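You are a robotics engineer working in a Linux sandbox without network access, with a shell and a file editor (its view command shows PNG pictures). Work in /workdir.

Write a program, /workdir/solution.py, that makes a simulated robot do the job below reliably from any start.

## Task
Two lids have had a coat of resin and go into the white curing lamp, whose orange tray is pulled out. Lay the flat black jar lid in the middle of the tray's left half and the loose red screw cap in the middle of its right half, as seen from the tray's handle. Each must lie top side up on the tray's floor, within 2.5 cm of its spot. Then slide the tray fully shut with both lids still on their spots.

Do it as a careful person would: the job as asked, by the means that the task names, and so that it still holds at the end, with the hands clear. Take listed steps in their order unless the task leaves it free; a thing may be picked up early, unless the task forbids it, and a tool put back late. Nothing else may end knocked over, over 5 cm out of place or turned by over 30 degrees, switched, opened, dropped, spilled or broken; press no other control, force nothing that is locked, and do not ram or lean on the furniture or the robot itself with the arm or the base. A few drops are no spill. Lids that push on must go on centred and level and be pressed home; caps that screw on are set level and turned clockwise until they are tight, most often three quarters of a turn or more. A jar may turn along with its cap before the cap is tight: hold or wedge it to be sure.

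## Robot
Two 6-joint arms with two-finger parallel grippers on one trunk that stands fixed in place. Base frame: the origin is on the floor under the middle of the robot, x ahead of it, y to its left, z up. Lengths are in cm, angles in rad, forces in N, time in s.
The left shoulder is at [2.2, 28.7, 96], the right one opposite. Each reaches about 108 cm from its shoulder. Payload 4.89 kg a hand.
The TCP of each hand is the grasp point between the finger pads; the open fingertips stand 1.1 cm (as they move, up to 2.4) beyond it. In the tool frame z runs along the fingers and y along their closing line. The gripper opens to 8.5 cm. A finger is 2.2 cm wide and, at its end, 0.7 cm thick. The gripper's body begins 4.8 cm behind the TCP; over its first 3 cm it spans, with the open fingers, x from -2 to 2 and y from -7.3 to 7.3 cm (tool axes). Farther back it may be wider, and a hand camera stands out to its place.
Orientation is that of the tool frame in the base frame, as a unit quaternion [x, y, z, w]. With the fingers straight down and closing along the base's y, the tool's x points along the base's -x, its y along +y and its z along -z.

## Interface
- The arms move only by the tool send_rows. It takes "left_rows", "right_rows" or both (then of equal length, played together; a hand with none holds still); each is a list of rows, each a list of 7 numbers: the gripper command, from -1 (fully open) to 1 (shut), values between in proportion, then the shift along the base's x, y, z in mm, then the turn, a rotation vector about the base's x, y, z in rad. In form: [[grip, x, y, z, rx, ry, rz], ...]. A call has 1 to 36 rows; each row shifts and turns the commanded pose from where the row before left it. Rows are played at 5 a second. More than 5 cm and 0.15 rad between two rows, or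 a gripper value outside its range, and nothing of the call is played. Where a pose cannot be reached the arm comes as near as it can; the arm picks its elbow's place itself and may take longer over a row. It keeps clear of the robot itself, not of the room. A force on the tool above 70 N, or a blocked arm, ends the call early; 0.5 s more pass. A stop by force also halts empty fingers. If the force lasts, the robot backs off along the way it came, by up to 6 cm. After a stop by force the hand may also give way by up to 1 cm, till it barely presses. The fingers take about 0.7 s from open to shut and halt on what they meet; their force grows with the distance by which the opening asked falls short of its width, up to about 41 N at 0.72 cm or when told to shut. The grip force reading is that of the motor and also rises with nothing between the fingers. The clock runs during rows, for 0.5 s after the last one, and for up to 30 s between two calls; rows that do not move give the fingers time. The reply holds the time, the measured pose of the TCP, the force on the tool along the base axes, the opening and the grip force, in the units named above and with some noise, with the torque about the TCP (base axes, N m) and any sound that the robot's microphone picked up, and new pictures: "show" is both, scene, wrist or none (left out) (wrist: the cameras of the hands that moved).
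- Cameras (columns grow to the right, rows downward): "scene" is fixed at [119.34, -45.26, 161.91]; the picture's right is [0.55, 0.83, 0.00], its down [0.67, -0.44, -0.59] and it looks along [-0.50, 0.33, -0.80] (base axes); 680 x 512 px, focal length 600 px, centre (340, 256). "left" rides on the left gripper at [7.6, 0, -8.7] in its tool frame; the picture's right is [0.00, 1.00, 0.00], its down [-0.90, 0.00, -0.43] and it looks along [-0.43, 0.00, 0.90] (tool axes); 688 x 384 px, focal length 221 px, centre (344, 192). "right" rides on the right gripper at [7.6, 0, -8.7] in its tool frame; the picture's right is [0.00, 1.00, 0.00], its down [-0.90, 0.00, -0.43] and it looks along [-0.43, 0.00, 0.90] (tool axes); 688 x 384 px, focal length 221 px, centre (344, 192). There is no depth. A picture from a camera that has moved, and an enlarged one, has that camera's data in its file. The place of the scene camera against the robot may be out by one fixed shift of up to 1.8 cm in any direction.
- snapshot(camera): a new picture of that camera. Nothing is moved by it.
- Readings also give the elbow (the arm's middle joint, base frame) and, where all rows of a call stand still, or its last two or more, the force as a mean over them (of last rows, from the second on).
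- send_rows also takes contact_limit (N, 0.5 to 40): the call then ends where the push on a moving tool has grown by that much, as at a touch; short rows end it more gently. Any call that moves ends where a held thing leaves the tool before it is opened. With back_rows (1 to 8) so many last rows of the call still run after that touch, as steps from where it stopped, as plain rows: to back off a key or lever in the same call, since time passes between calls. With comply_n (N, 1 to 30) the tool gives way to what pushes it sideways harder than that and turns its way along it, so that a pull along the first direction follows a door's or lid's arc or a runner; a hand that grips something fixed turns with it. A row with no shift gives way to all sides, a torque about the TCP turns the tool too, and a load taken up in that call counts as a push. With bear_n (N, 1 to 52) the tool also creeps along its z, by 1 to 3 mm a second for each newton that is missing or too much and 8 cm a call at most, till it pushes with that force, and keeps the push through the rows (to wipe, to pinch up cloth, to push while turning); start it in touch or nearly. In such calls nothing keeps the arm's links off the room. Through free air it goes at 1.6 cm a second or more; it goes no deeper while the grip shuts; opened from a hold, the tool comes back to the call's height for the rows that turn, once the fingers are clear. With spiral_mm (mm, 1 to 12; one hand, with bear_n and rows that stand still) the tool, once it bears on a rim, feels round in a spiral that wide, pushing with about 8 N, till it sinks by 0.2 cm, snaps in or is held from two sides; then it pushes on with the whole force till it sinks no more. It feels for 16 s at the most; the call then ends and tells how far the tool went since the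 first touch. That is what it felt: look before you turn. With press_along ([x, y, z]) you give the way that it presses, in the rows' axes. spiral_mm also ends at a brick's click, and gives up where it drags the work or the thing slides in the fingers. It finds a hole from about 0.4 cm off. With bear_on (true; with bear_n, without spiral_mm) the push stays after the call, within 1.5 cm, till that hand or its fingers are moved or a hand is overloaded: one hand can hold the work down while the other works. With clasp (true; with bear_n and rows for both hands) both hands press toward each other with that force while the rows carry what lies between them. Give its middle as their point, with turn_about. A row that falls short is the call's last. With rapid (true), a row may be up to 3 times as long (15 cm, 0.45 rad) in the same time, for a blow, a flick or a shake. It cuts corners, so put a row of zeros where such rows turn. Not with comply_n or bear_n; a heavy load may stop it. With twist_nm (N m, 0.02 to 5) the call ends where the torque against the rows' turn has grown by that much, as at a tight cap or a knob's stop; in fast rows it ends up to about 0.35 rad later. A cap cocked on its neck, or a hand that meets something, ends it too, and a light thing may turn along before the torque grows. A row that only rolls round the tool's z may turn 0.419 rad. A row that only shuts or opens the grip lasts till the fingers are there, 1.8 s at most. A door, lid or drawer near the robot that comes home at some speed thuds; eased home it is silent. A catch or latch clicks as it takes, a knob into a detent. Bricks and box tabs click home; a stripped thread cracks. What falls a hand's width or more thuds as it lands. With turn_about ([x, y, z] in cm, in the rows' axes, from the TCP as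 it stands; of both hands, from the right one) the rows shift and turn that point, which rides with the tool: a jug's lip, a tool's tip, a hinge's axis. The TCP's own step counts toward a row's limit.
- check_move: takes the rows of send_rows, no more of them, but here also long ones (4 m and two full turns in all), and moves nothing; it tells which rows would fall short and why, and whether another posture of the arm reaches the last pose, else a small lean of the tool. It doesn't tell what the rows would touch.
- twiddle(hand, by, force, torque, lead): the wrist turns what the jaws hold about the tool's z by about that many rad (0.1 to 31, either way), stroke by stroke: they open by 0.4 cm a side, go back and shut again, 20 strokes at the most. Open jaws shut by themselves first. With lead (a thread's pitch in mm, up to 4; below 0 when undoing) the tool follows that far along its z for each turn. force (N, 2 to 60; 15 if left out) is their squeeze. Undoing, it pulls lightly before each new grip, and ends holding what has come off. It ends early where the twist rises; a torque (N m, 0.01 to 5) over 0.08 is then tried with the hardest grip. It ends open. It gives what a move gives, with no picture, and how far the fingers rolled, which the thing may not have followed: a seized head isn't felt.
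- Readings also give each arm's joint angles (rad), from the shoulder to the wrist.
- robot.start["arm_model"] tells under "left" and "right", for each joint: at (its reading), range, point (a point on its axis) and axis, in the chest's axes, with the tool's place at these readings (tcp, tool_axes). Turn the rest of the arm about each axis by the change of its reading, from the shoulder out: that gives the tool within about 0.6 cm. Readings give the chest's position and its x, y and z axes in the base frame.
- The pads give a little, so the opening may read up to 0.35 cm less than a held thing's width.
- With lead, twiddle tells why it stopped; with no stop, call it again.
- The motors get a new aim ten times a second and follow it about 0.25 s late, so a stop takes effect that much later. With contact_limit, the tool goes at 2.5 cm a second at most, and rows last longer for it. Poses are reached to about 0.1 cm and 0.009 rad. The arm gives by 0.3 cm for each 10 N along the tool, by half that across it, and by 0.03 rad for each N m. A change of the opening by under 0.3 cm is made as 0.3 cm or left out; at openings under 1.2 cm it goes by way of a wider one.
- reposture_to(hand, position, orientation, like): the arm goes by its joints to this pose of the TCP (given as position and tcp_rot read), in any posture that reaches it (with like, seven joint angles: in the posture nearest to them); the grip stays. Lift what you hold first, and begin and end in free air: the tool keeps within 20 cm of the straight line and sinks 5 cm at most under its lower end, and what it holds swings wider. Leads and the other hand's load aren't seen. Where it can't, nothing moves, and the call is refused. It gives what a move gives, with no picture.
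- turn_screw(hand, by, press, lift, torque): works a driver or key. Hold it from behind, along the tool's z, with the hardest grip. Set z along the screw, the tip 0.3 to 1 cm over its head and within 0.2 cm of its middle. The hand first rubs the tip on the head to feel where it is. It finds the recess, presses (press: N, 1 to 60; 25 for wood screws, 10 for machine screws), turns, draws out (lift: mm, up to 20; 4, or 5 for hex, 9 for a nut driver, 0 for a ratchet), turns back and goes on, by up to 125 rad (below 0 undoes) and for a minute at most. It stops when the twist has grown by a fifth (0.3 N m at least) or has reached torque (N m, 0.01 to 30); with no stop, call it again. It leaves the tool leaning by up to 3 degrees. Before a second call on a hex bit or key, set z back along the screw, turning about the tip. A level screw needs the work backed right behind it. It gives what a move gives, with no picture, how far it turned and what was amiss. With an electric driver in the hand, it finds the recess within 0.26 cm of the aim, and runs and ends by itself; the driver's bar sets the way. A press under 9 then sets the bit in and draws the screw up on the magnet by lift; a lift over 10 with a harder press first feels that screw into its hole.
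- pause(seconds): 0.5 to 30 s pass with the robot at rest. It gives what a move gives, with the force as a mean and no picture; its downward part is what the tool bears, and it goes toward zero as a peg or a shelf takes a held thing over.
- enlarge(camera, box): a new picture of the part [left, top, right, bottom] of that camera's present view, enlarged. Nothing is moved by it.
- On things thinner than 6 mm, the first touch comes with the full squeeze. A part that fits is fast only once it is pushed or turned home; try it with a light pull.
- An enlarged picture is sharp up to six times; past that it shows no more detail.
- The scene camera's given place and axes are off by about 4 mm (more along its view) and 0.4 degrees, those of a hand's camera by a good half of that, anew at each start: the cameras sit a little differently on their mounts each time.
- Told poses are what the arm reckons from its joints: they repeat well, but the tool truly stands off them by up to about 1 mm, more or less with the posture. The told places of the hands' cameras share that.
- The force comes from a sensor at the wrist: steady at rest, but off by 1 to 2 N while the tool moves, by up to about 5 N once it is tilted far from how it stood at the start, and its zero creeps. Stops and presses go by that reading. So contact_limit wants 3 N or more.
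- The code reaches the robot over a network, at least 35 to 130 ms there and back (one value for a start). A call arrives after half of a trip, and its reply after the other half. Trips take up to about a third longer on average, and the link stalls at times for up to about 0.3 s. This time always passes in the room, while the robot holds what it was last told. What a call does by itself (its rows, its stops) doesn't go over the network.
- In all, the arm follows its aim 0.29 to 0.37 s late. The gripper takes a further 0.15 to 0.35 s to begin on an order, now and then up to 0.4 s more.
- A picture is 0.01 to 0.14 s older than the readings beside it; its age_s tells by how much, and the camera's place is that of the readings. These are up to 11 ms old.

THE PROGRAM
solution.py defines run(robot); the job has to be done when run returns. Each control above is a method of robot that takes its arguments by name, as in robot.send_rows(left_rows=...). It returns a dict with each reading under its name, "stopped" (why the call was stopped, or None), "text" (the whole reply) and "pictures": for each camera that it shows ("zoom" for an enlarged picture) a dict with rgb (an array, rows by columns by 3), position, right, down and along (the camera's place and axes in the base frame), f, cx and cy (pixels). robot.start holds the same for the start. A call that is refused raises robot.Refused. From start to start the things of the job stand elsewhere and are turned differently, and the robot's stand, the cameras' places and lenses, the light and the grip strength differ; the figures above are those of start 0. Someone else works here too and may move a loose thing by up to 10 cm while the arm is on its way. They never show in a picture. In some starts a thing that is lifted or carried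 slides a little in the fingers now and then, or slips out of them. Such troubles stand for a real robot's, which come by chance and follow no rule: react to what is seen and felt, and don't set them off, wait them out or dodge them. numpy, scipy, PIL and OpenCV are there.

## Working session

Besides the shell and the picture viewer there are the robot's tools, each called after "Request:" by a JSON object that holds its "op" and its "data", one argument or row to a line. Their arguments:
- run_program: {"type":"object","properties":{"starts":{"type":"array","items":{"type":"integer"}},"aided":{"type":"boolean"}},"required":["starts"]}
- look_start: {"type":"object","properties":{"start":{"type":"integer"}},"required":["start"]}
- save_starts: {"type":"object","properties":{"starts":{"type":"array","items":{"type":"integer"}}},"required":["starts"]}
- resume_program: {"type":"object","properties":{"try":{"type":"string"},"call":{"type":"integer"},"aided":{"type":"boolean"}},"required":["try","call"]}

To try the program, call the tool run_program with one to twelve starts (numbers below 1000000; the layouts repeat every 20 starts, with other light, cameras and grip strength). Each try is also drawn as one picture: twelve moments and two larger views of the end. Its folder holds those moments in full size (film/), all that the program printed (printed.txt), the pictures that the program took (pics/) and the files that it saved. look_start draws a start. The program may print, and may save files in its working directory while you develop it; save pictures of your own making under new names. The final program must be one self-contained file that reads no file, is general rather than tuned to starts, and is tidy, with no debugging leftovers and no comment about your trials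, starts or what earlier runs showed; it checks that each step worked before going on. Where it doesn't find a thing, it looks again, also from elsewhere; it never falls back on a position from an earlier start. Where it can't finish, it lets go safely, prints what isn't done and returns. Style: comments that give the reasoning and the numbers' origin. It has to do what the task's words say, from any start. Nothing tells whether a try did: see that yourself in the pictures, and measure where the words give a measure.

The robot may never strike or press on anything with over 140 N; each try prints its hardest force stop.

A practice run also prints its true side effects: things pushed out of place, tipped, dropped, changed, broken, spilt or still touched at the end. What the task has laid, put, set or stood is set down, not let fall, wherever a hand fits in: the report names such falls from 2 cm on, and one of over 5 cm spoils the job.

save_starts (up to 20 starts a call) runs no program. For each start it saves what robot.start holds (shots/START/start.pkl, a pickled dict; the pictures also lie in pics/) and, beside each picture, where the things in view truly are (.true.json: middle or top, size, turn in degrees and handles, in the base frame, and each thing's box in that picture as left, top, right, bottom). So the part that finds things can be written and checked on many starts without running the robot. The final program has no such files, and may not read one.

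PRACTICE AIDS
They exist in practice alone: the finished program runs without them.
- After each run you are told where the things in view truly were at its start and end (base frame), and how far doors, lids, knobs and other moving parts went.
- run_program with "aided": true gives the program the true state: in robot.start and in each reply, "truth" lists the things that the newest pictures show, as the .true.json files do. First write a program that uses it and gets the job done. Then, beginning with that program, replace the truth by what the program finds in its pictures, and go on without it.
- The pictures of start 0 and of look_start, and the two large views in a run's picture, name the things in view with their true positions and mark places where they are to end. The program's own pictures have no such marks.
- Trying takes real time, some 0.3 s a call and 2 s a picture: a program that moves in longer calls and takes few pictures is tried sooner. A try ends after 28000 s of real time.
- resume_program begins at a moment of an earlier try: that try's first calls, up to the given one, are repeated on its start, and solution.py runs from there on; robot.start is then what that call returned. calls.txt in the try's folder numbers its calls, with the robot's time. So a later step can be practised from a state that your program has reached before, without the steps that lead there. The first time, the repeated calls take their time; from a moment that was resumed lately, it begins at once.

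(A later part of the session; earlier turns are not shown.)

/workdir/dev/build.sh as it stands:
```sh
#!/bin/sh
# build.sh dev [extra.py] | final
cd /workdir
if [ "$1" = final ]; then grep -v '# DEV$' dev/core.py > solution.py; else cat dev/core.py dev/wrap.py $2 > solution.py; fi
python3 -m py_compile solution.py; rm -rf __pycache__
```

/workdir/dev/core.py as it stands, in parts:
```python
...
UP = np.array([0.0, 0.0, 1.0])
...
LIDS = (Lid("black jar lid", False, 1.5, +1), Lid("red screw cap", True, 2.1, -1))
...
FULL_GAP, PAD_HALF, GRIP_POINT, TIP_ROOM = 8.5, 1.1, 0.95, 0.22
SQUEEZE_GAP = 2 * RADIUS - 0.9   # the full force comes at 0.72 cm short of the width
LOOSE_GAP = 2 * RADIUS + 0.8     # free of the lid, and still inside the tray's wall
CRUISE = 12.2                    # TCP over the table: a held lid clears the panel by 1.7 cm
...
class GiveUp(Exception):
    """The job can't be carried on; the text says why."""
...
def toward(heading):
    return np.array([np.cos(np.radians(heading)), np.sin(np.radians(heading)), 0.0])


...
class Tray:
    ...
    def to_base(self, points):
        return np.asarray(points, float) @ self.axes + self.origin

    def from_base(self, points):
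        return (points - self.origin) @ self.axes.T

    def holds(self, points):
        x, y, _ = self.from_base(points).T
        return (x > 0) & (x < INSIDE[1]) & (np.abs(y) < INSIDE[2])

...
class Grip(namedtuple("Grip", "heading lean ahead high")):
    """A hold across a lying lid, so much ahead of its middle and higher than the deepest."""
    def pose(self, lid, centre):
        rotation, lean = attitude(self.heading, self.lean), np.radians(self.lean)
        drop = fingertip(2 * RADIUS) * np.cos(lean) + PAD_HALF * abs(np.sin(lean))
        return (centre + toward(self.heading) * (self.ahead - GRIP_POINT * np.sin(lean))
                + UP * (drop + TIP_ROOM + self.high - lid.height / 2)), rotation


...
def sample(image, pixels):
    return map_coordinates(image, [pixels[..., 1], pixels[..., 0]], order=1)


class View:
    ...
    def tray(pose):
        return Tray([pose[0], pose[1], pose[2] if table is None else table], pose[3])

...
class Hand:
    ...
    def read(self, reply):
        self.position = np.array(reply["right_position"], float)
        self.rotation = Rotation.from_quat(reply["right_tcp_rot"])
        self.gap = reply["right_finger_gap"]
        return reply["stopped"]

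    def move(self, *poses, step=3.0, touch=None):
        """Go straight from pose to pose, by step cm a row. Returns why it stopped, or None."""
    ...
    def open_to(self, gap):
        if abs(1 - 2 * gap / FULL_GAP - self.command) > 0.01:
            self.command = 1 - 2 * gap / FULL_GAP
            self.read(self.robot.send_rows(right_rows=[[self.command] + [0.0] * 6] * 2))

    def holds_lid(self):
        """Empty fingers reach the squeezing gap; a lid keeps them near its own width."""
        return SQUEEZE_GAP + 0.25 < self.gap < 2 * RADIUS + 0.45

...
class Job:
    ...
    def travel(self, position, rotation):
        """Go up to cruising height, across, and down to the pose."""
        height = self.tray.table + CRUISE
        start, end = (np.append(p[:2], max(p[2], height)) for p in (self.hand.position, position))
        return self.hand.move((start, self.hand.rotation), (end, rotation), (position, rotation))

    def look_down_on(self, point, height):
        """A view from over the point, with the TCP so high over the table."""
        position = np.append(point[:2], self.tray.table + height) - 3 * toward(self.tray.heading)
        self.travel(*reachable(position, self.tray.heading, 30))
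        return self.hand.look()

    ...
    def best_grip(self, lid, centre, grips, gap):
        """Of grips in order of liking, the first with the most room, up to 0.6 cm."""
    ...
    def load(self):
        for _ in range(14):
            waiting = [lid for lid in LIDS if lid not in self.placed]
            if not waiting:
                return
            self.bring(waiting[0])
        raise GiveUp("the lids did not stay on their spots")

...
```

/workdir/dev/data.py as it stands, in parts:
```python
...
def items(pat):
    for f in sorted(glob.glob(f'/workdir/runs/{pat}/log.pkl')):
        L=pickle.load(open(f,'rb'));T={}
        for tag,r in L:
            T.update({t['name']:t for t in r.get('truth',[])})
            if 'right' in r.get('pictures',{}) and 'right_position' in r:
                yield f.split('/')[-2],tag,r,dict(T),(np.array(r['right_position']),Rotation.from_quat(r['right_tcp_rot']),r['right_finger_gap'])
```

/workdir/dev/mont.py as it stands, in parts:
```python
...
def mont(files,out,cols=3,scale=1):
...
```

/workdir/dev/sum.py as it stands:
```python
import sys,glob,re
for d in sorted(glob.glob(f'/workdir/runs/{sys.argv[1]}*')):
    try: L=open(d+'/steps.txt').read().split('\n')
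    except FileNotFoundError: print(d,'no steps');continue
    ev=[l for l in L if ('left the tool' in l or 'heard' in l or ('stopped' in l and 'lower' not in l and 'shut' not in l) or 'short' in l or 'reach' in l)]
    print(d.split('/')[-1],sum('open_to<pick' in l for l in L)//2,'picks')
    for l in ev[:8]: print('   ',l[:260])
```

```bash
cd /workdir && python3 - <<'E'
import pickle
L=pickle.load(open('runs/007_start23/log.pkl','rb'))
for t in L[3][1]['truth']:
    print({k:v for k,v in t.items() if k not in('box','boxes')})
E
grep -E "left the tool" -B3 -A3 runs/004_start23/steps.txt | cut -c1-260
```

```text
{'name': 'jar lid', 'centre': [77.0, -5.0, 78.7], 'size': [5.1, 5.1, 1.5], 'yaw': -90.0, 'tilt': 0, 'foot_top_z': [78.0, 79.5]}
{'name': 'curing lamp tray', 'top': [100.9, -12.0, 79.3], 'size': [15.6, 11.0], 'yaw': -90.0}
{'name': 'resin canister cap', 'centre': [80.0, -19.0, 79.0], 'size': [5.1, 5.0, 2.1], 'yaw': -90.0, 'tilt': 0, 'foot_top_z': [78.0, 80.1]}
{'name': 'curing lamp drawer', 'centre': [98.2, -12.0, 80.8], 'handles': [[91.1, -12.0, 83.0]], 'moves': 'slides', 'axis': [-1.0, 0.0, 0.0], 'now': 12.5, 'shut_open': [0.0, 12.5]}
{'name': 'spray bottle', 'centre': [40.0, 18.0, 91.5], 'size': [11.1, 5.8, 27.0], 'yaw': -70.0, 'tilt': 0, 'foot_top_z': [78.0, 105.0]}
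{'name': 'wax tin', 'centre': [52.0, 3.0, 79.2], 'size': [8.4, 8.4, 2.4], 'yaw': -90.0, 'tilt': 0, 'foot_top_z': [78.0, 80.4]}
{'name': 'sanding block', 'centre': [68.0, -25.0, 79.5], 'size': [11.0, 6.2, 3.0], 'yaw': -10.0, 'tilt': 0, 'foot_top_z': [78.0, 81.0]}
{'name': 'resin coaster', 'centre': [68.0, 2.0, 78.4], 'size': [9.6, 9.6, 0.9], 'yaw': -50.0, 'tilt': 0, 'foot_top_z': [78.0, 78.9]}
{'name': 'cotton cloth', 'centre': [36.2, -19.2, 78.1], 'corners': [[48.5, -30.4, 78.1], [47.3, -6.5, 78.1], [23.1, -7.5, 78.1], [24.3, -31.4, 78.1]], 'top_z': 78.3, 'own_corners': [[23.1, -7.5, 78.1], [24.3, -31.4, 78.1], [48.5, -30.4, 78.1], [47.3, -6.5, 78.1]], 'lies_open': 1.0}
{'name': 'felt polishing pad', 'centre': [54.0, -9.0, 80.2], 'size': [5.6, 5.6, 4.4], 'yaw': -90.0, 'tilt': 0, 'foot_top_z': [78.0, 82.4]}
{'name': 'dosing cup', 'centre': [44.0, 35.0, 82.1], 'size': [7.3, 7.1, 8.2], 'yaw': -90.0, 'tilt': 0, 'foot_top_z': [78.0, 86.2]}
{'name': 'stirring stick', 'centre': [25.0, 4.0, 78.1], 'size': [15.0, 1.7, 0.2], 'yaw': -95.0, 'tilt': 0, 'foot_top_z': [78.0, 78.2]}
{'name': 'coaster mould', 'centre': [86.0, 30.0, 79.1], 'size': [10.6, 10.5, 1.4], 'yaw': -90.0, 'tilt': 0, 'foot_top_z': [78.3, 79.8]}
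{'name': 'latex glove', 'centre': [56.9, 62.8, 84.6], 'corners': [[61.5, 55.0, 84.6], [59.8, 70.6, 84.8], [53.5, 70.3, 84.7], [52.8, 55.9, 84.6]], 'top_z': 85.1}
{'name': 'glove box', 'centre': [57.3, 61.9, 81.3], 'size': [22.0, 12.0, 6.0], 'yaw': -84.0, 'tilt': 0, 'foot_top_z': [78.3, 84.3]}
{'name': 'start key', 'centre': [111.0, -16.5, 87.5], 'handles': [[111.0, -16.5, 87.6]], 'moves': 'slides', 'axis': [0.0, 0.0, -1.0], 'now': -0.0, 'shut_open': [0.0, 0.2]}
{'name': 'spirit level', 'centre': [102.0, 3.0, 80.0], 'size': [23.0, 2.0, 4.0], 'yaw': -2.0, 'tilt': 0, 'foot_top_z': [78.0, 82.0]}
{'name': 'curing lamp', 'centre': [115.0, -12.0, 82.7], 'size': [20.0, 16.0, 9.5], 'yaw': -90.0, 'tilt': 0, 'foot_top_z': [78.0, 87.5]}
down 45.2 [79.48, -18.97, 80.52] gap 6.99 0.0 [([101.4, -8.0, 80.2], 0), ([80.0, -19.0, 79.0], 0)] []
grip 47.6 [79.47, -18.97, 80.52] gap 5.07 22.6 [([101.4, -8.0, 80.2], 0), ([80.0, -18.9, 79.1], 0)] []
lift 49.5 [79.53, -19.1, 90.54] gap 5.07 22.6 [([101.4, -8.0, 80.2], 0), ([80.1, -19.1, 89.1], 0)] []
over 51.3 [90.56, -17.43, 90.48] gap 4.39 0.1 [([101.4, -8.0, 80.2], 0), ([84.4, -19.6, 79.0], 0)] ['heard: thud', 'stopped in row 6 (right hand): the held thing left the tool; the commanded pose is now the measured one']
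lost 52.8 [90.59, -17.43, 98.04] gap 4.39 0.1 [([101.4, -8.0, 80.2], 0), ([84.4, -19.6, 79.0], 0)] []
grip 54.3 [90.58, -17.44, 98.04] gap 6.99 0.1 [([101.4, -8.0, 80.2], 0), ([84.4, -19.6, 79.0], 0)] []
above 56.0 [83.87, -19.56, 91.0] gap 6.99 0.0 [([101.4, -8.0, 80.2], 0), ([84.4, -19.6, 79.0], 0)] []
```

```bash
cd /workdir && cat > dev/x_drops.py <<'E'
import random
NAMES = dict(zip(LIDS, ('jar lid', 'resin canister cap')))
def _load(self):
    rnd = random.Random(int(abs(self.robot.start['right_position'][0]) * 1000))
    T = self.robot.T; hand = self.hand
    self.look_down_on(self.tray.to_base((-8, 0, 0)), 24)
    home = {l: np.array(T[NAMES[l]]['centre']) for l in LIDS}
    out = []
    for lid in rnd.sample(LIDS, 2):
        spot, heading = self.tray.spot(lid), self.tray.heading
        self.seen = {}
        laying = self.best_grip(lid, spot, [Grip(heading - turn, lean, 0, 0) for turn in range(0, 31, 2) for lean in range(20, 41)], LOOSE_GAP)
        for n in range(9):
            self.seen = {l: np.array(T[NAMES[l]]['centre']) for l in LIDS}
            c = self.seen[lid]; t0 = T[NAMES[lid]]['tilt']
            gap = LOOSE_GAP if self.tray.holds(c) else 7.0
            g = self.best_grip(lid, c, [laying._replace(heading=heading - turn) for turn in range(0, 91, 3)], gap)
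            if g is None or 8 < t0 < 172: out.append('   stuck'); break
            p, R = g.pose(lid, c)
            hand.open_to(gap); self.travel(p + 3 * UP, R); hand.move((p, R), touch=6); hand.open_to(SQUEEZE_GAP)
            if not hand.holds_lid(): out.append('   missed'); hand.open_to(gap); break
            self.travel(*laying._replace(heading=-6 if lid.red else 0).pose(lid, home[lid] + UP * .4))
            if not hand.holds_lid():
                out.append('   REAL slip')
            else:
                p, R = laying.pose(lid, spot)
                above = np.append(p[:2], self.tray.table + CRUISE) - 0.6 * toward(0)
                rows, pos, rot = [], hand.position, hand.rotation
                for goal, facing, step in ((np.append(pos[:2], above[2]), rot, 3), (above, R, 3), (p + 4 * UP, R, 2)):
                    shift, turn = goal - pos, (facing * rot.inv()).as_rotvec()
                    count = int(np.linalg.norm(shift) / step) + 1
                    rows += [[hand.command, *(shift * 10 / count).tolist(), *(turn / count).tolist()] for _ in range(count)]
                    pos, rot = goal, facing
                k = rnd.randrange(2, len(rows))
                rows = (rows + [[0] * 7 for _ in range(3)])[:k + 3]
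                hand.command = 1 - 2 * 5.6 / FULL_GAP
                for r in rows[k:]: r[0] = hand.command
                hand.read(self.robot.send_rows(right_rows=rows))
            self.robot.pause(seconds=1.5)
            self.look_down_on(self.tray.to_base((-6, 0, 0)), 24)
            c = np.array(T[NAMES[lid]]['centre'])
            try: self.look_down_on(c, CRUISE + 1)
            except GiveUp: pass
            out.append(f"{lid.name[:3]} row {k}/{len(rows)} -> {self.tray.from_base(np.array(T[NAMES[lid]]['centre'])).round(1)} tilt {t0}->{T[NAMES[lid]]['tilt']} tray {T['curing lamp drawer']['now']} pic {len(_LOG)-1}")
            open('drops.txt', 'w').write('\n'.join(out) + '\n')
    open('drops.txt', 'w').write('\n'.join(out) + '\n')
    raise GiveUp('survey')
Job.load = _load
E
dev/build.sh dev dev/x_drops.py
```

```text
(no output)
```

Request:
{"op": "run_program", "data": {
  "starts": [20,27,28,31,33,35],
  "aided": true
}}

```text
start 20: the program ran to its end; ended at 289 s after 143 calls; force stops 0; side effects: mica teal/cap was dropped, not set down; resin can/cap was dropped, not set down; jar lid was let fall 8 cm into its place; resin canister cap was let fall 8 cm into its place; picture: runs/008_start20/film.png
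truly, at the start (base frame, cm): jar lid middle [82.0, -10.0, 78.7], turned -90.0 degrees; curing lamp tray top [105.9, -17.0, 79.3], turned -90.0 degrees; resin canister cap middle [85.0, -24.0, 79.0], turned -90.0 degrees; curing lamp drawer middle [103.2, -17.0, 80.8], slid to 12.5 (shut 0.0, open 12.5); spray bottle middle [45.0, 13.0, 91.5], turned -70.0 degrees; sanding block middle [73.0, -30.0, 79.5], turned -10.0 degrees; wax tin middle [57.0, -2.0, 79.2], turned -90.0 degrees; cotton cloth middle [41.2, -24.2, 78.1], its own corners [[28.1, -12.5, 78.1], [29.3, -36.4, 78.1], [53.5, -35.4, 78.1], [52.3, -11.5, 78.1]], 100% lying open; dosing cup middle [49.0, 30.0, 82.1], turned -90.0 degrees; felt polishing pad middle [59.0, -14.0, 80.2], turned -90.0 degrees; stirring stick middle [37.0, -1.0, 78.1], turned -87.0 degrees; resin coaster middle [73.0, -3.0, 78.4], turned -50.0 degrees; resin coaster middle [72.0, -16.0, 78.4], turned -10.0 degrees; stirring stick middle [33.5, -1.0, 78.1], turned -91.0 degrees; stirring stick middle [30.0, -1.0, 78.1], turned -95.0 degrees
truly, at the end (base frame, cm): jar lid middle [106.3, -12.1, 80.2], turned -77.0 degrees; curing lamp tray top [106.0, -17.0, 79.3], turned -90.0 degrees; resin canister cap middle [103.7, -21.1, 80.5], turned -32.0 degrees; curing lamp drawer middle [103.2, -17.0, 80.8], slid to 12.43 (shut 0.0, open 12.5); spirit level middle [107.0, -2.0, 80.0], turned -2.0 degrees; start key middle [116.0, -21.5, 87.5], slid to -0.0 (shut 0.0, open 0.2); curing lamp middle [120.0, -17.0, 82.7], turned -90.0 degrees; resin coaster middle [72.0, -16.0, 78.4], turned -10.0 degrees; resin coaster middle [73.0, -3.0, 78.4], turned -50.0 degrees; latex glove middle [61.9, 57.8, 84.6]; latex glove middle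 [60.9, 60.6, 85.3]; dosing cup middle [49.0, 30.0, 82.1], turned -90.0 degrees; glove box middle [62.3, 56.9, 81.3], turned -84.0 degrees; sanding block middle [73.0, -30.0, 79.5], turned -10.0 degrees; coaster mould middle [104.0, 24.0, 79.1], turned -90.0 degrees; coaster mould middle [118.0, 22.5, 79.1], turned -90.0 degrees
truly, parts that move: curing lamp drawer slides from 0 (shut) to 125 (open) mm: 125 at the start, 124.3 to 125 on the way, 124.3 at the end; start key slides from 0 (shut) to 2 (open) mm: -0 at the start, -0 to -0 on the way, -0 at the end
Not done: the black jar lid is not on its spot, the red screw cap is not on its spot, the tray is not shut (survey).

start 27: the program ran to its end; ended at 191 s after 99 calls; force stops 0; side effects: resin can/cap was dropped, not set down; mica teal/cap was dropped, not set down; jar lid was let fall 8 cm into its place; resin canister cap was let fall 8 cm into its place; picture: runs/008_start27/film.png
truly, at the start (base frame, cm): jar lid middle [77.0, -5.0, 78.7], turned -90.0 degrees; curing lamp tray top [100.9, -12.0, 79.3], turned -90.0 degrees; resin canister cap middle [80.0, -19.0, 79.0], turned -90.0 degrees; curing lamp drawer middle [98.2, -12.0, 80.8], slid to 12.5 (shut 0.0, open 12.5); spray bottle trigger middle [38.7, 21.4, 100.5], turned to -0.0 degrees (shut 0.0, open 20.0); spray bottle middle [40.0, 18.0, 91.5], turned -70.0 degrees; dosing cup middle [44.0, 35.0, 82.1], turned -90.0 degrees; sanding block middle [68.0, -25.0, 79.5], turned -10.0 degrees; wax tin middle [52.0, 3.0, 79.2], turned -90.0 degrees; resin coaster middle [68.0, 2.0, 78.4], turned -50.0 degrees; coaster mould middle [86.0, 30.0, 79.1], turned -90.0 degrees; sponge middle [30.0, 33.0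, 79.6]; felt polishing pad middle [54.0, -9.0, 80.2], turned -90.0 degrees; resin coaster middle [67.0, -11.0, 78.4], turned -10.0 degrees; stirring stick middle [32.0, 4.0, 78.1], turned -87.0 degrees; stirring stick middle [28.5, 4.0, 78.1], turned -91.0 degrees
truly, at the end (base frame, cm): jar lid middle [101.3, -6.6, 80.2], turned -49.0 degrees; curing lamp tray top [100.9, -12.0, 79.3], turned -90.0 degrees; resin canister cap middle [102.0, -16.8, 80.5], turned -80.0 degrees; curing lamp drawer middle [98.2, -12.0, 80.8], slid to 12.49 (shut 0.0, open 12.5); spirit level middle [102.0, 3.0, 80.0], turned -2.0 degrees; start key middle [111.0, -16.5, 87.5], slid to -0.0 (shut 0.0, open 0.2); curing lamp middle [115.0, -12.0, 82.7], turned -90.0 degrees; spray bottle trigger middle [38.7, 21.4, 100.5], turned to -0.0 degrees (shut 0.0, open 20.0); resin coaster middle [68.0, 2.0, 78.4], turned -50.0 degrees; resin coaster middle [67.0, -11.0, 78.4], turned -10.0 degrees; latex glove middle [56.9, 62.8, 84.6]; dosing cup middle [44.0, 35.0, 82.1], turned -90.0 degrees; sanding block middle [68.0, -25.0, 79.5], turned -10.0 degrees; coaster mould middle [99.0, 29.0, 79.1], turned -90.0 degrees; latex glove middle [55.9, 65.6, 85.3]; glove box middle [57.3, 61.9, 81.3], turned -84.0 degrees
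truly, parts that move: curing lamp drawer slides from 0 (shut) to 125 (open) mm: 125 at the start, 124.9 to 125 on the way, 124.9 at the end; spray bottle trigger turns from 0 (shut) to 20 (open) degrees: -0 at the start, -0 to -0 on the way, -0 at the end; start key slides from 0 (shut) to 2 (open) mm: -0 at the start, -0 to -0 on the way, -0 at the end
Not done: the black jar lid is not on its spot, the red screw cap is not on its spot, the tray is not shut (survey).

start 28: the program ran to its end; ended at 354 s after 195 calls; force stops 0; side effects: resin can/cap on the floor; resin can/cap was dropped, not set down; mica teal/cap was dropped, not set down; jar lid was let fall 8 cm into its place; picture: runs/008_start28/film.png
truly, at the start (base frame, cm): jar lid middle [77.0, -5.0, 78.7], turned -90.0 degrees; curing lamp tray top [100.9, -12.0, 79.3], turned -90.0 degrees; resin canister cap middle [80.0, -19.0, 79.0], turned -90.0 degrees; curing lamp drawer middle [98.2, -12.0, 80.8], slid to 12.5 (shut 0.0, open 12.5); resin coaster middle [68.0, 2.0, 78.4], turned -50.0 degrees; sanding block middle [68.0, -25.0, 79.5], turned -10.0 degrees; spray bottle trigger middle [38.7, 21.4, 100.5], turned to -0.0 degrees (shut 0.0, open 20.0); wax tin middle [52.0, 3.0, 79.2], turned -90.0 degrees; spray bottle middle [40.0, 18.0, 91.5], turned -70.0 degrees; coaster mould middle [86.0, 30.0, 79.1], turned -90.0 degrees; resin coaster middle [67.0, -11.0, 78.4], turned -10.0 degrees; felt polishing pad middle [54.0, -9.0, 80.2], turned -90.0 degrees; dosing cup middle [44.0, 35.0, 82.1], turned -90.0 degrees; cotton cloth middle [36.2, -19.2, 78.1], its own corners [[23.1, -7.5, 78.1], [24.3, -31.4, 78.1], [48.5, -30.4, 78.1], [47.3, -6.5,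 78.1]], 100% lying open; coaster mould middle [99.0, 29.0, 79.1], turned -90.0 degrees; spirit level middle [102.0, 3.0, 80.0], turned -2.0 degrees
truly, at the end (base frame, cm): jar lid middle [91.1, -6.4, 80.6], turned -136.0 degrees; curing lamp tray top [100.9, -12.0, 79.3], turned -90.0 degrees; resin canister cap middle [112.7, -71.3, 1.0], turned -158.0 degrees; curing lamp drawer middle [98.2, -12.0, 80.8], slid to 12.49 (shut 0.0, open 12.5); spirit level middle [102.0, 3.0, 80.0], turned -2.0 degrees; resin coaster middle [67.0, -11.0, 78.4], turned -10.0 degrees; start key middle [111.0, -16.5, 87.5], slid to -0.0 (shut 0.0, open 0.2); resin coaster middle [68.0, 2.0, 78.4], turned -50.0 degrees; curing lamp middle [115.0, -12.0, 82.7], turned -90.0 degrees; sanding block middle [68.0, -25.0, 79.5], turned -10.0 degrees; felt polishing pad middle [54.0, -9.0, 80.2], turned -90.0 degrees; spray bottle trigger middle [38.7, 21.4, 100.5], turned to -0.0 degrees (shut 0.0, open 20.0); coaster mould middle [86.0, 30.0, 79.1], turned -90.0 degrees; coaster mould middle [99.0, 29.0, 79.1], turned -90.0 degrees; wax tin middle [52.0, 3.0, 79.2], turned -90.0 degrees; glove box middle [57.3, 61.9, 81.3], turned -84.0 degrees
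truly, parts that move: curing lamp drawer slides from 0 (shut) to 125 (open) mm: 125 at the start, 124.9 to 125 on the way, 124.9 at the end; spray bottle trigger turns from 0 (shut) to 20 (open) degrees: -0 at the start, -0 to -0 on the way, -0 at the end; start key slides from 0 (shut) to 2 (open) mm: -0 at the start, -0 to -0 on the way, -0 at the end
Not done: the black jar lid is not on its spot, the red screw cap is not on its spot, the tray is not shut (survey).

start 31: the program ran to its end; ended at 208 s after 110 calls; force stops 0; side effects: mica teal/cap was dropped, not set down; resin can/cap was dropped, not set down; jar lid was let fall 8 cm into its place; resin canister cap was let fall 7 cm into its place; picture: runs/008_start31/film.png
truly, at the start (base frame, cm): jar lid middle [77.0, -10.0, 78.7], turned -90.0 degrees; curing lamp tray top [100.9, -17.0, 79.3], turned -90.0 degrees; resin canister cap middle [80.0, -24.0, 79.0], turned -90.0 degrees; curing lamp drawer middle [98.2, -17.0, 80.8], slid to 12.5 (shut 0.0, open 12.5); spray bottle trigger middle [38.7, 16.4, 100.5], turned to -0.0 degrees (shut 0.0, open 20.0); spray bottle middle [40.0, 13.0, 91.5], turned -70.0 degrees; wax tin middle [52.0, -2.0, 79.2], turned -90.0 degrees; sanding block middle [68.0, -30.0, 79.5], turned -10.0 degrees; dosing cup middle [44.0, 30.0, 82.1], turned -90.0 degrees; resin coaster middle [68.0, -3.0, 78.4], turned -50.0 degrees; cotton cloth middle [36.2, -24.2, 78.1], its own corners [[23.1, -12.5, 78.1], [24.3, -36.4, 78.1], [48.5, -35.4, 78.1], [47.3, -11.5, 78.1]], 100% lying open; felt polishing pad middle [54.0, -14.0, 80.2], turned -90.0 degrees; stirring stick middle [32.0, -1.0, 78.1], turned -87.0 degrees; resin coaster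 middle [67.0, -16.0, 78.4], turned -10.0 degrees; stirring stick middle [28.5, -1.0, 78.1], turned -91.0 degrees; sponge middle [30.0, 28.0, 79.6]
truly, at the end (base frame, cm): jar lid middle [100.3, -11.9, 80.2], turned 149.0 degrees; curing lamp tray top [100.9, -17.0, 79.3], turned -90.0 degrees; resin canister cap middle [100.2, -22.6, 80.5], turned -105.0 degrees; curing lamp drawer middle [98.2, -17.0, 80.8], slid to 12.5 (shut 0.0, open 12.5); spirit level middle [102.0, -2.0, 80.0], turned -2.0 degrees; start key middle [111.0, -21.5, 87.5], slid to -0.0 (shut 0.0, open 0.2); curing lamp middle [115.0, -17.0, 82.7], turned -90.0 degrees; resin coaster middle [67.0, -16.0, 78.4], turned -10.0 degrees; resin coaster middle [68.0, -3.0, 78.4], turned -50.0 degrees; spray bottle trigger middle [38.7, 16.4, 100.5], turned to -0.0 degrees (shut 0.0, open 20.0); latex glove middle [56.9, 57.8, 84.6]; latex glove middle [56.0, 60.6, 85.3]; glove box middle [57.3, 56.9, 81.3], turned -84.0 degrees; dosing cup middle [44.0, 30.0, 82.1], turned -90.0 degrees; sanding block middle [68.0, -30.0, 79.5], turned -10.0 degrees; coaster mould middle [99.0, 24.0, 79.1], turned -90.0 degrees
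truly, parts that move: curing lamp drawer slides from 0 (shut) to 125 (open) mm: 125 at the start, 125 to 125 on the way, 125 at the end; spray bottle trigger turns from 0 (shut) to 20 (open) degrees: -0 at the start, -0 to -0 on the way, -0 at the end; start key slides from 0 (shut) to 2 (open) mm: -0 at the start, -0 to -0 on the way, -0 at the end
Not done: the black jar lid is not on its spot, the red screw cap is not on its spot, the tray is not shut (survey).

start 33: the program ran to its end; ended at 310 s after 153 calls; force stops 0; side effects: resin can/cap was dropped, not set down; mica teal/cap was dropped, not set down; jar lid was let fall 7 cm into its place; picture: runs/008_start33/film.png
truly, at the start (base frame, cm): jar lid middle [82.0, -10.0, 78.7], turned -90.0 degrees; curing lamp tray top [105.9, -17.0, 79.3], turned -90.0 degrees; resin canister cap middle [85.0, -24.0, 79.0], turned -90.0 degrees; curing lamp drawer middle [103.2, -17.0, 80.8], slid to 12.5 (shut 0.0, open 12.5); spray bottle trigger middle [43.7, 16.4, 100.5], turned to -0.0 degrees (shut 0.0, open 20.0); spray bottle middle [45.0, 13.0, 91.5], turned -70.0 degrees; cotton cloth middle [41.2, -24.2, 78.1], its own corners [[28.1, -12.5, 78.1], [29.3, -36.4, 78.1], [53.5, -35.4, 78.1], [52.3, -11.5, 78.1]], 100% lying open; felt polishing pad middle [59.0, -14.0, 80.2], turned -90.0 degrees; wax tin middle [57.0, -2.0, 79.2], turned -90.0 degrees; sanding block middle [73.0, -30.0, 79.5], turned -10.0 degrees; dosing cup middle [49.0, 30.0, 82.1], turned -90.0 degrees; resin coaster middle [72.0, -16.0, 78.4], turned -10.0 degrees; stirring stick middle [37.0, -1.0, 78.1], turned -87.0 degrees; resin coaster middle [73.0, -3.0, 78.4], turned -50.0 degrees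; stirring stick middle [33.5, -1.0, 78.1], turned -91.0 degrees; sponge middle [35.0, 28.0, 79.6]
truly, at the end (base frame, cm): jar lid middle [101.0, -12.2, 81.9], turned 89.0 degrees; curing lamp tray top [106.1, -17.0, 79.3], turned -90.0 degrees; resin canister cap middle [81.2, -29.1, 80.5], turned 41.0 degrees; curing lamp drawer middle [103.4, -17.0, 80.8], slid to 12.28 (shut 0.0, open 12.5); spirit level middle [107.0, -2.0, 80.0], turned -2.0 degrees; start key middle [116.0, -21.5, 87.5], slid to -0.0 (shut 0.0, open 0.2); curing lamp middle [120.0, -17.0, 82.7], turned -90.0 degrees; resin coaster middle [72.0, -16.0, 78.4], turned -10.0 degrees; resin coaster middle [73.0, -3.0, 78.4], turned -50.0 degrees; spray bottle trigger middle [43.7, 16.4, 100.5], turned to -0.0 degrees (shut 0.0, open 20.0); sanding block middle [73.0, -30.0, 79.5], turned -10.0 degrees; latex glove middle [61.9, 57.8, 84.6]; latex glove middle [60.9, 60.6, 85.3]; dosing cup middle [49.0, 30.0, 82.1], turned -90.0 degrees; glove box middle [62.3, 56.9, 81.3], turned -84.0 degrees; coaster mould middle [104.0, 24.0, 79.1], turned -90.0 degrees
truly, parts that move: curing lamp drawer slides from 0 (shut) to 125 (open) mm: 125 at the start, 122.8 to 125 on the way, 122.8 at the end; spray bottle trigger turns from 0 (shut) to 20 (open) degrees: -0 at the start, -0 to -0 on the way, -0 at the end; start key slides from 0 (shut) to 2 (open) mm: -0 at the start, -0 to -0 on the way, -0 at the end
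Not done: the black jar lid is not on its spot, the red screw cap is not on its spot, the tray is not shut (survey).

start 35: the program ran to its end; ended at 339 s after 185 calls; force stops 0; side effects: resin can/cap was dropped, not set down; mica teal/cap was dropped, not set down; jar lid was let fall 8 cm into its place; resin canister cap was let fall 9 cm into its place; picture: runs/008_start35/film.png
truly, at the start (base frame, cm): jar lid middle [77.0, -5.0, 78.7], turned -90.0 degrees; curing lamp tray top [100.9, -12.0, 79.3], turned -90.0 degrees; resin canister cap middle [80.0, -19.0, 79.0], turned -90.0 degrees; curing lamp drawer middle [98.2, -12.0, 80.8], slid to 12.5 (shut 0.0, open 12.5); spray bottle middle [40.0, 18.0, 91.5], turned -70.0 degrees; sanding block middle [68.0, -25.0, 79.5], turned -10.0 degrees; dosing cup middle [44.0, 35.0, 82.1], turned -90.0 degrees; wax tin middle [52.0, 3.0, 79.2], turned -90.0 degrees; felt polishing pad middle [54.0, -9.0, 80.2], turned -90.0 degrees; resin coaster middle [68.0, 2.0, 78.4], turned -50.0 degrees; resin coaster middle [67.0, -11.0, 78.4], turned -10.0 degrees; cotton cloth middle [36.2, -19.2, 78.1], its own corners [[23.1, -7.5, 78.1], [24.3, -31.4, 78.1], [48.5, -30.4, 78.1], [47.3, -6.5, 78.1]], 100% lying open; coaster mould middle [86.0, 30.0, 79.1], turned -90.0 degrees; sponge middle [30.0, 33.0, 79.6]; stirring stick middle [32.0, 4.0, 78.1], turned -87.0 degrees; glove box middle [57.3, 61.9, 81.3], turned -84.0 degrees
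truly, at the end (base frame, cm): jar lid middle [81.5, -6.1, 78.7], turned 48.0 degrees; curing lamp tray top [100.9, -12.0, 79.3], turned -90.0 degrees; resin canister cap middle [90.9, -17.5, 79.0], turned -109.0 degrees; curing lamp drawer middle [98.2, -12.0, 80.8], slid to 12.47 (shut 0.0, open 12.5); start key middle [111.0, -16.5, 87.5], slid to -0.0 (shut 0.0, open 0.2); sanding block middle [68.0, -25.0, 79.5], turned -10.0 degrees; resin coaster middle [67.0, -11.0, 78.4], turned -10.0 degrees; spirit level middle [102.0, 3.0, 80.0], turned -2.0 degrees; curing lamp middle [115.0, -12.0, 82.7], turned -90.0 degrees; resin coaster middle [68.0, 2.0, 78.4], turned -50.0 degrees; spray bottle trigger middle [38.8, 21.4, 100.5], turned to -0.0 degrees (shut 0.0, open 20.0); latex glove middle [56.9, 62.8, 84.6]; felt polishing pad middle [54.0, -9.0, 80.2], turned -90.0 degrees; dosing cup middle [44.0, 35.0, 82.1], turned -90.0 degrees; latex glove middle [56.0, 65.6, 85.3]; glove box middle [57.3, 61.9, 81.3], turned -84.0 degrees
truly, parts that move: curing lamp drawer slides from 0 (shut) to 125 (open) mm: 125 at the start, 124.6 to 125 on the way, 124.7 at the end; start key slides from 0 (shut) to 2 (open) mm: -0 at the start, -0 to -0 on the way, -0 at the end; spray bottle trigger turns from 0 (shut) to 20 (open) degrees: -0 at the start, -0 to -0 on the way, -0 at the end
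Not done: the black jar lid is not on its spot, the red screw cap is not on its spot, the tray is not shut (survey).
```

```bash
cd /workdir && for d in runs/008*; do echo $d; cat $d/drops.txt; done; python3 dev/sum.py 008 | grep -v "_load" | cut -c1-250
```

```text
runs/008_start20
red row 10/13 -> [ 6.5 -3.9  2.5] tilt 0->0 tray 12.5 pic 5
red row 3/6 -> [-13.9 -10.4   1. ] tilt 0->0 tray 12.5 pic 7
red row 14/17 -> [ 7.3 -3.9  2.5] tilt 0->0 tray 12.5 pic 9
red row 7/10 -> [-11.7 -13.6   1. ] tilt 0->180 tray 12.5 pic 11
red row 2/5 -> [-14.3  -8.    1. ] tilt 180->180 tray 12.5 pic 13
red row 13/16 -> [ 7.3 -3.6  2.5] tilt 180->180 tray 12.5 pic 15
red row 6/9 -> [-5.2 -6.2  1. ] tilt 180->180 tray 12.5 pic 17
red row 10/13 -> [ 4.7 -4.1  2.5] tilt 180->180 tray 12.5 pic 19
   stuck
bla row 14/17 -> [7.4 4.2 2.2] tilt 0->0 tray 12.5 pic 21
bla row 3/6 -> [-16.4   5.9   0.7] tilt 0->0 tray 12.43 pic 23
bla row 14/17 -> [7.2 3.9 2.2] tilt 0->0 tray 12.43 pic 25
bla row 8/11 -> [7.4 4.9 2.2] tilt 0->180 tray 12.43 pic 27
   stuck
runs/008_start27
red row 2/5 -> [-15.4 -11.7   1.1] tilt 0->0 tray 12.5 pic 5
red row 9/12 -> [ 8.  -4.8  2.6] tilt 0->180 tray 12.5 pic 7
   stuck
bla row 13/16 -> [7.1 3.8 2.3] tilt 0->0 tray 12.5 pic 9
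bla row 14/17 -> [7.2 3.9 2.3] tilt 0->0 tray 12.5 pic 11
bla row 12/15 -> [6.4 4.1 2.3] tilt 0->0 tray 12.49 pic 13
bla row 14/17 -> [7.2 3.9 2.3] tilt 0->0 tray 12.49 pic 15
bla row 4/7 -> [-12.1   9.1   0.8] tilt 0->0 tray 12.49 pic 17
bla row 11/14 -> [7.2 5.4 2.3] tilt 0->180 tray 12.49 pic 19
   stuck
runs/008_start28
red row 6/9 -> [-5.5 -5.1  1. ] tilt 0->0 tray 12.5 pic 5
red row 11/14 -> [ 6.9 -4.   2.5] tilt 0->0 tray 12.5 pic 7
red row 13/16 -> [ 7.2 -3.9  2.5] tilt 0->0 tray 12.5 pic 9
   REAL slip
red row 13/16 -> [-14.6  -7.5   1. ] tilt 0->0 tray 12.5 pic 11
red row 7/10 -> [ -7.3 -11.4   1. ] tilt 0->180 tray 12.5 pic 13
red row 11/14 -> [-13.   -7.1   1. ] tilt 180->180 tray 12.5 pic 15
red row 2/5 -> [-14.  -8.   1.] tilt 180->180 tray 12.5 pic 17
red row 7/10 -> [ 18.5 -59.6 -77. ] tilt 180->180 tray 12.5 pic 18
   stuck
bla row 6/9 -> [-6.4 10.3  0.7] tilt 0->0 tray 12.5 pic 20
bla row 11/14 -> [6.7 3.7 2.2] tilt 0->0 tray 12.5 pic 22
bla row 3/6 -> [-13.9  10.8   0.7] tilt 0->0 tray 12.49 pic 24
bla row 6/9 -> [-5.6 10.4  0.7] tilt 0->0 tray 12.49 pic 26
bla row 8/11 -> [-7.7 10.4  0.7] tilt 0->180 tray 12.49 pic 28
bla row 12/15 -> [6.9 3.9 2.2] tilt 180->180 tray 12.49 pic 30
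bla row 2/5 -> [-17.8   6.9   0.7] tilt 180->180 tray 12.49 pic 32
bla row 5/8 -> [-9.   5.2  0.7] tilt 180->180 tray 12.49 pic 34
bla row 8/11 -> [-2.8  5.4  2.6] tilt 180->104 tray 12.49 pic 36
runs/008_start31
red row 3/6 -> [-13.3 -10.1   1. ] tilt 0->0 tray 12.5 pic 5
red row 8/11 -> [ 6.2 -5.8  2.5] tilt 0->180 tray 12.5 pic 7
   stuck
bla row 12/15 -> [7.1 3.8 2.2] tilt 0->0 tray 12.5 pic 9
bla row 2/5 -> [-16.4   4.4   0.7] tilt 0->0 tray 12.5 pic 11
bla row 9/12 -> [-14.5   9.1   0.7] tilt 0->0 tray 12.5 pic 13
bla row 14/17 -> [7.3 3.9 2.2] tilt 0->0 tray 12.5 pic 15
bla row 14/17 -> [7.4 3.9 2.2] tilt 0->0 tray 12.5 pic 17
bla row 14/17 -> [7.2 3.9 2.2] tilt 0->0 tray 12.5 pic 19
bla row 10/13 -> [6.4 4.9 2.2] tilt 0->180 tray 12.5 pic 21
   stuck
runs/008_start33
red row 4/7 -> [-10.8  -8.5   1.1] tilt 0->0 tray 12.5 pic 5
red row 12/15 -> [ 6.7 -4.5  2.6] tilt 0->0 tray 12.5 pic 7
red row 7/10 -> [-6.  -7.9  1.1] tilt 0->180 tray 12.5 pic 9
   REAL slip
red row 7/10 -> [-13.7  -8.    1.1] tilt 180->180 tray 12.5 pic 11
red row 8/11 -> [-17.8 -12.2   2.6] tilt 180->90 tray 12.5 pic 13
   stuck
bla row 14/17 -> [7.1 3.6 2.3] tilt 0->0 tray 12.5 pic 15
bla row 10/13 -> [6.3 4.3 2.3] tilt 0->180 tray 12.49 pic 17
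bla row 14/17 -> [7.4 3.7 2.3] tilt 180->180 tray 12.38 pic 19
bla row 13/16 -> [6.9 3.9 2.3] tilt 180->180 tray 12.38 pic 21
bla row 10/13 -> [6.9 5.  2.3] tilt 180->0 tray 12.38 pic 23
bla row 12/15 -> [-12.   12.9   0.8] tilt 0->180 tray 12.28 pic 25
bla row 4/7 -> [-13.8   6.8   0.8] tilt 180->180 tray 12.28 pic 27
bla row 10/13 -> [2.1 4.6 4. ] tilt 180->90 tray 12.28 pic 29
   stuck
runs/008_start35
bla row 5/8 -> [-11.7   2.4   0.8] tilt 0->180 tray 12.5 pic 5
bla row 7/10 -> [-5.6  5.4  0.8] tilt 180->180 tray 12.5 pic 7
bla row 6/9 -> [-5.8  5.4  0.8] tilt 180->180 tray 12.5 pic 9
   REAL slip
bla row 6/9 -> [-5.7  5.5  0.8] tilt 180->180 tray 12.5 pic 11
bla row 7/10 -> [-4.8  4.9  0.8] tilt 180->180 tray 12.5 pic 13
bla row 6/9 -> [-5.8  5.7  0.8] tilt 180->180 tray 12.5 pic 15
bla row 13/16 -> [7.2 3.6 2.3] tilt 180->180 tray 12.5 pic 17
bla row 4/7 -> [-12.4   5.9   0.8] tilt 180->180 tray 12.5 pic 19
   REAL slip
bla row 4/7 -> [-12.4   5.9   0.8] tilt 180->180 tray 12.5 pic 21
red row 13/16 -> [ 7.3 -3.9  2.6] tilt 0->0 tray 12.5 pic 23
red row 8/11 -> [ 7.2 -4.4  2.6] tilt 0->180 tray 12.5 pic 25
red row 12/15 -> [-13.9  -6.8   1.1] tilt 180->180 tray 12.47 pic 27
red row 13/16 -> [ 7.3 -3.9  2.6] tilt 180->180 tray 12.47 pic 29
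red row 2/5 -> [-14.   -7.9   1.1] tilt 180->180 tray 12.47 pic 31
red row 3/6 -> [-14.   -7.9   1.1] tilt 180->180 tray 12.47 pic 33
red row 7/10 -> [-3.1 -5.5  1.1] tilt 180->180 tray 12.47 pic 35
   stuck
008_start20 0 picks
008_start27 0 picks
008_start28 0 picks
008_start31 0 picks
008_start33 0 picks
008_start35 0 picks
```

```bash
cd /workdir && grep -h -B2 -A1 "left the tool" runs/008*/steps.txt | cut -c1-250; for d in runs/008*; do echo $d $(grep -A1 -E "open_to<_load.*gap (5.0|4.9)" $d/steps.txt | grep travel | sed -E 's/.*gap ([0-9.]+).*/\1/' | tr '\n' ' '); done
```

```text
84.7 move<_load [100.81, -15.66, 82.04] gap 5.95 F[0.1, 0.1, -0.5] [([77.0, -5.0, 78.7], 0), ([101.1, -15.7, 80.5], 0), 12.5] 
86.1 open_to<_load [100.81, -15.66, 82.03] gap 4.99 F[-0.2, 0.3, -0.6] [([77.0, -5.0, 78.7], 0), ([101.1, -15.7, 80.5], 0), 12.5] 
89.5 move<travel<_load [79.65, -18.97, 83.12] gap 4.12 F[-0.3, 0.0, -0.1] [([77.0, -5.0, 78.7], 0), ([79.3, -19.4, 79.0], 0), 12.5] ['stopped in row 15 (right hand): the held thing left the tool; the commanded']
91.5 _load [79.66, -18.96, 83.12] gap 4.15 F[-0.6, 0.3, 0.2] [([77.0, -5.0, 78.7], 0), ([79.3, -19.4, 79.0], 0), 12.5] 
--
124.1 open_to<_load [86.4, -23.3, 80.54] gap 5.08 F[-0.7, 0.0, 0.3] [([77.0, -5.0, 78.7], 0), ([86.7, -23.3, 79.1], 180), 12.5] 
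127.2 move<travel<_load [79.67, -18.95, 80.85] gap 4.99 F[-0.2, 0.2, -0.3] [([77.0, -5.0, 78.7], 0), ([79.9, -19.0, 79.4], 180), 12.5] 
129.1 _load [87.08, -17.85, 90.21] gap 4.15 F[-0.4, -0.3, 0.6] [([77.0, -5.0, 78.7], 0), ([80.9, -19.0, 79.0], 180), 12.5] ['stopped in row 7 (right hand): the held thing left the tool; the commanded ']
131.2 _load [87.08, -17.85, 90.21] gap 4.15 F[-0.1, -0.3, -0.1] [([77.0, -5.0, 78.7], 0), ([80.9, -19.0, 79.0], 180), 12.5] 
--
88.8 move<_load [92.52, -24.66, 80.49] gap 6.99 F[0.2, 1.1, 0.0] [([82.0, -10.0, 78.7], 0), ([93.0, -24.7, 79.0], 180), 12.5] 
91.3 open_to<_load [92.52, -24.66, 80.51] gap 5.07 F[0.4, 0.9, 0.3] [([82.0, -10.0, 78.7], 0), ([93.0, -24.8, 79.1], 180), 12.5] 
94.4 move<travel<_load [84.62, -23.93, 81.79] gap 4.11 F[0.5, 0.5, 2.6] [([82.0, -10.0, 78.7], 0), ([85.4, -24.7, 79.1], 178), 12.5] ['stopped in row 12 (right hand): the held thing left the tool; the commanded']
96.6 _load [84.61, -23.95, 81.81] gap 4.11 F[0.5, 0.7, 1.7] [([82.0, -10.0, 78.7], 0), ([85.4, -24.7, 79.1], 178), 12.5] 
--
253.0 open_to<_load [105.32, -11.56, 82.95] gap 5.0 F[0.1, 2.3, 3.0] [([106.0, -11.6, 80.2], 1), ([81.2, -29.1, 80.5], 90), 12.28] 
257.0 move<travel<_load [81.55, -10.08, 81.6] gap 5.0 F[0.3, -0.8, 16.4] [([82.2, -10.1, 78.7], 0), ([81.2, -29.1, 80.5], 90), 12.28] 
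259.0 _load [90.29, -11.1, 89.12] gap 4.14 F[1.5, 1.3, 0.1] [([86.6, -3.5, 79.0], 173), ([81.2, -29.1, 80.5], 90), 12.28] ['stopped in row 7 (right hand): the held thing left the tool; the commanded ']
261.1 _load [90.3, -11.09, 89.11] gap 4.14 F[1.3, 1.4, -0.2] [([86.9, -3.9, 78.7], 180), ([81.2, -29.1, 80.5], 90), 12.28] 
--
83.2 move<_load [87.7, -6.59, 80.51] gap 7.01 F[0.5, -0.7, 0.8] [([88.1, -6.6, 78.7], 180), ([80.0, -19.0, 79.0], 0), 12.5] 
85.5 open_to<_load [87.69, -6.59, 80.52] gap 5.08 F[0.6, -0.9, 1.0] [([88.1, -6.6, 78.8], 180), ([80.0, -19.0, 79.0], 0), 12.5] 
86.9 move<travel<_load [87.41, -6.61, 89.86] gap 4.15 F[0.2, -1.1, -0.8] [([88.2, -6.5, 78.7], 180), ([80.0, -19.0, 79.0], 0), 12.5] ['stopped in row 5 (right hand): the held thing left the tool; the commanded ']
89.0 _load [87.41, -6.6, 89.91] gap 4.15 F[0.0, -0.9, -0.4] [([88.2, -6.5, 78.7], 180), ([80.0, -19.0, 79.0], 0), 12.5] 
--
182.6 move<_load [81.13, -6.17, 80.5] gap 7.04 F[0.0, -0.6, -0.1] [([81.5, -6.1, 78.7], 180), ([80.0, -19.0, 79.0], 0), 12.5] 
184.3 open_to<_load [81.13, -6.16, 80.51] gap 5.05 F[0.7, 0.2, 0.2] [([81.5, -6.1, 78.8], 180), ([80.0, -19.0, 79.0], 0), 12.5] 
185.7 move<travel<_load [79.9, -5.82, 90.11] gap 4.12 F[0.2, -0.1, 0.3] [([81.5, -6.1, 78.7], 180), ([80.0, -19.0, 79.0], 0), 12.5] ['stopped in row 5 (right hand): the held thing left the tool; the commanded ']
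187.8 _load [79.91, -5.84, 90.16] gap 4.12 F[0.3, -0.1, 0.1] [([81.5, -6.1, 78.7], 180), ([80.0, -19.0, 79.0], 0), 12.5] 
--
244.1 open_to<_load [100.74, -16.31, 82.04] gap 5.08 F[0.8, -0.2, 2.8] [([81.5, -6.1, 78.7], 180), ([101.1, -16.3, 80.5], 180), 12.46] 
247.9 move<travel<_load [79.7, -18.91, 80.75] gap 5.08 F[-0.2, 1.0, 1.0] [([81.5, -6.1, 78.7], 180), ([80.1, -18.9, 79.2], 180), 12.47] 
250.0 _load [86.46, -17.94, 90.06] gap 3.97 F[-0.1, -0.4, 0.2] [([81.5, -6.1, 78.7], 180), ([80.1, -18.8, 79.0], 180), 12.47] ['heard: thud', 'stopped in row 7 (right hand): the held thing left the tool; the commanded ']
252.1 _load [86.45, -17.94, 90.05] gap 4.28 F[-0.3, -1.0, 0.6] [([81.5, -6.1, 78.7], 180), ([80.1, -18.8, 79.0], 180), 12.47] 
runs/008_start20 5.08 5.03 5.0 5.0 5.03 5.0 5.0 4.96 5.08 5.08 5.08 5.08
runs/008_start27 5.09 5.09 5.09 5.09 5.09 5.09 5.09 4.99
runs/008_start28 5.08 5.05 4.99 4.12 5.05 4.99 5.08 5.08 5.08 4.99 4.99 4.99 4.99 4.96 4.96 4.96 5.08
runs/008_start31 5.08 5.04 5.08 5.08 5.08 5.0 4.96 4.96 5.0
runs/008_start33 5.07 5.07 5.0 4.11 5.0 5.0 5.0 5.0 5.0 4.96 5.0 5.07 5.07
runs/008_start35 5.08 5.08 5.08 4.15 4.96 5.08 5.05 5.05 4.12 5.08 4.96 5.08 5.08 4.96 4.99 4.99
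```

```bash
cd /workdir
cat dev/mont.py; cat > dev/t10.py <<'E'
import sys,pickle
sys.path.insert(0,'dev')
from mont import mont
sel=[(28,36),(33,13),(33,29),(35,35),(20,19),(27,19),(31,7),(35,13)]
mont([pickle.load(open(f'runs/008_start{s}/log.pkl','rb'))[k][1]['pictures']['right']['rgb'][20:300,174:514] for s,k in sel],'dev/a.png',4,1.3)
E
python3 dev/t10.py
```

```text
import sys
from PIL import Image, ImageDraw
def mont(files,out,cols=3,scale=1):
    ims=[Image.open(f).convert('RGB') if isinstance(f,str) else Image.fromarray(f) for f in files]
    ims=[i.resize((int(i.width*scale),int(i.height*scale)),Image.LANCZOS) for i in ims]
    w=max(i.width for i in ims);h=max(i.height for i in ims)
    W=Image.new('RGB',(w*cols,h*((len(ims)+cols-1)//cols)))
    for k,(i,f) in enumerate(zip(ims,files)):
        if isinstance(f,str): ImageDraw.Draw(i).text((3,3),f[-40:],fill='yellow')
        W.paste(i,((k%cols)*w,(k//cols)*h))
    W.save(out)
if __name__=='__main__':
    mont(sys.argv[3:],'/workdir/dev/a.png',int(sys.argv[1]),float(sys.argv[2]))
```

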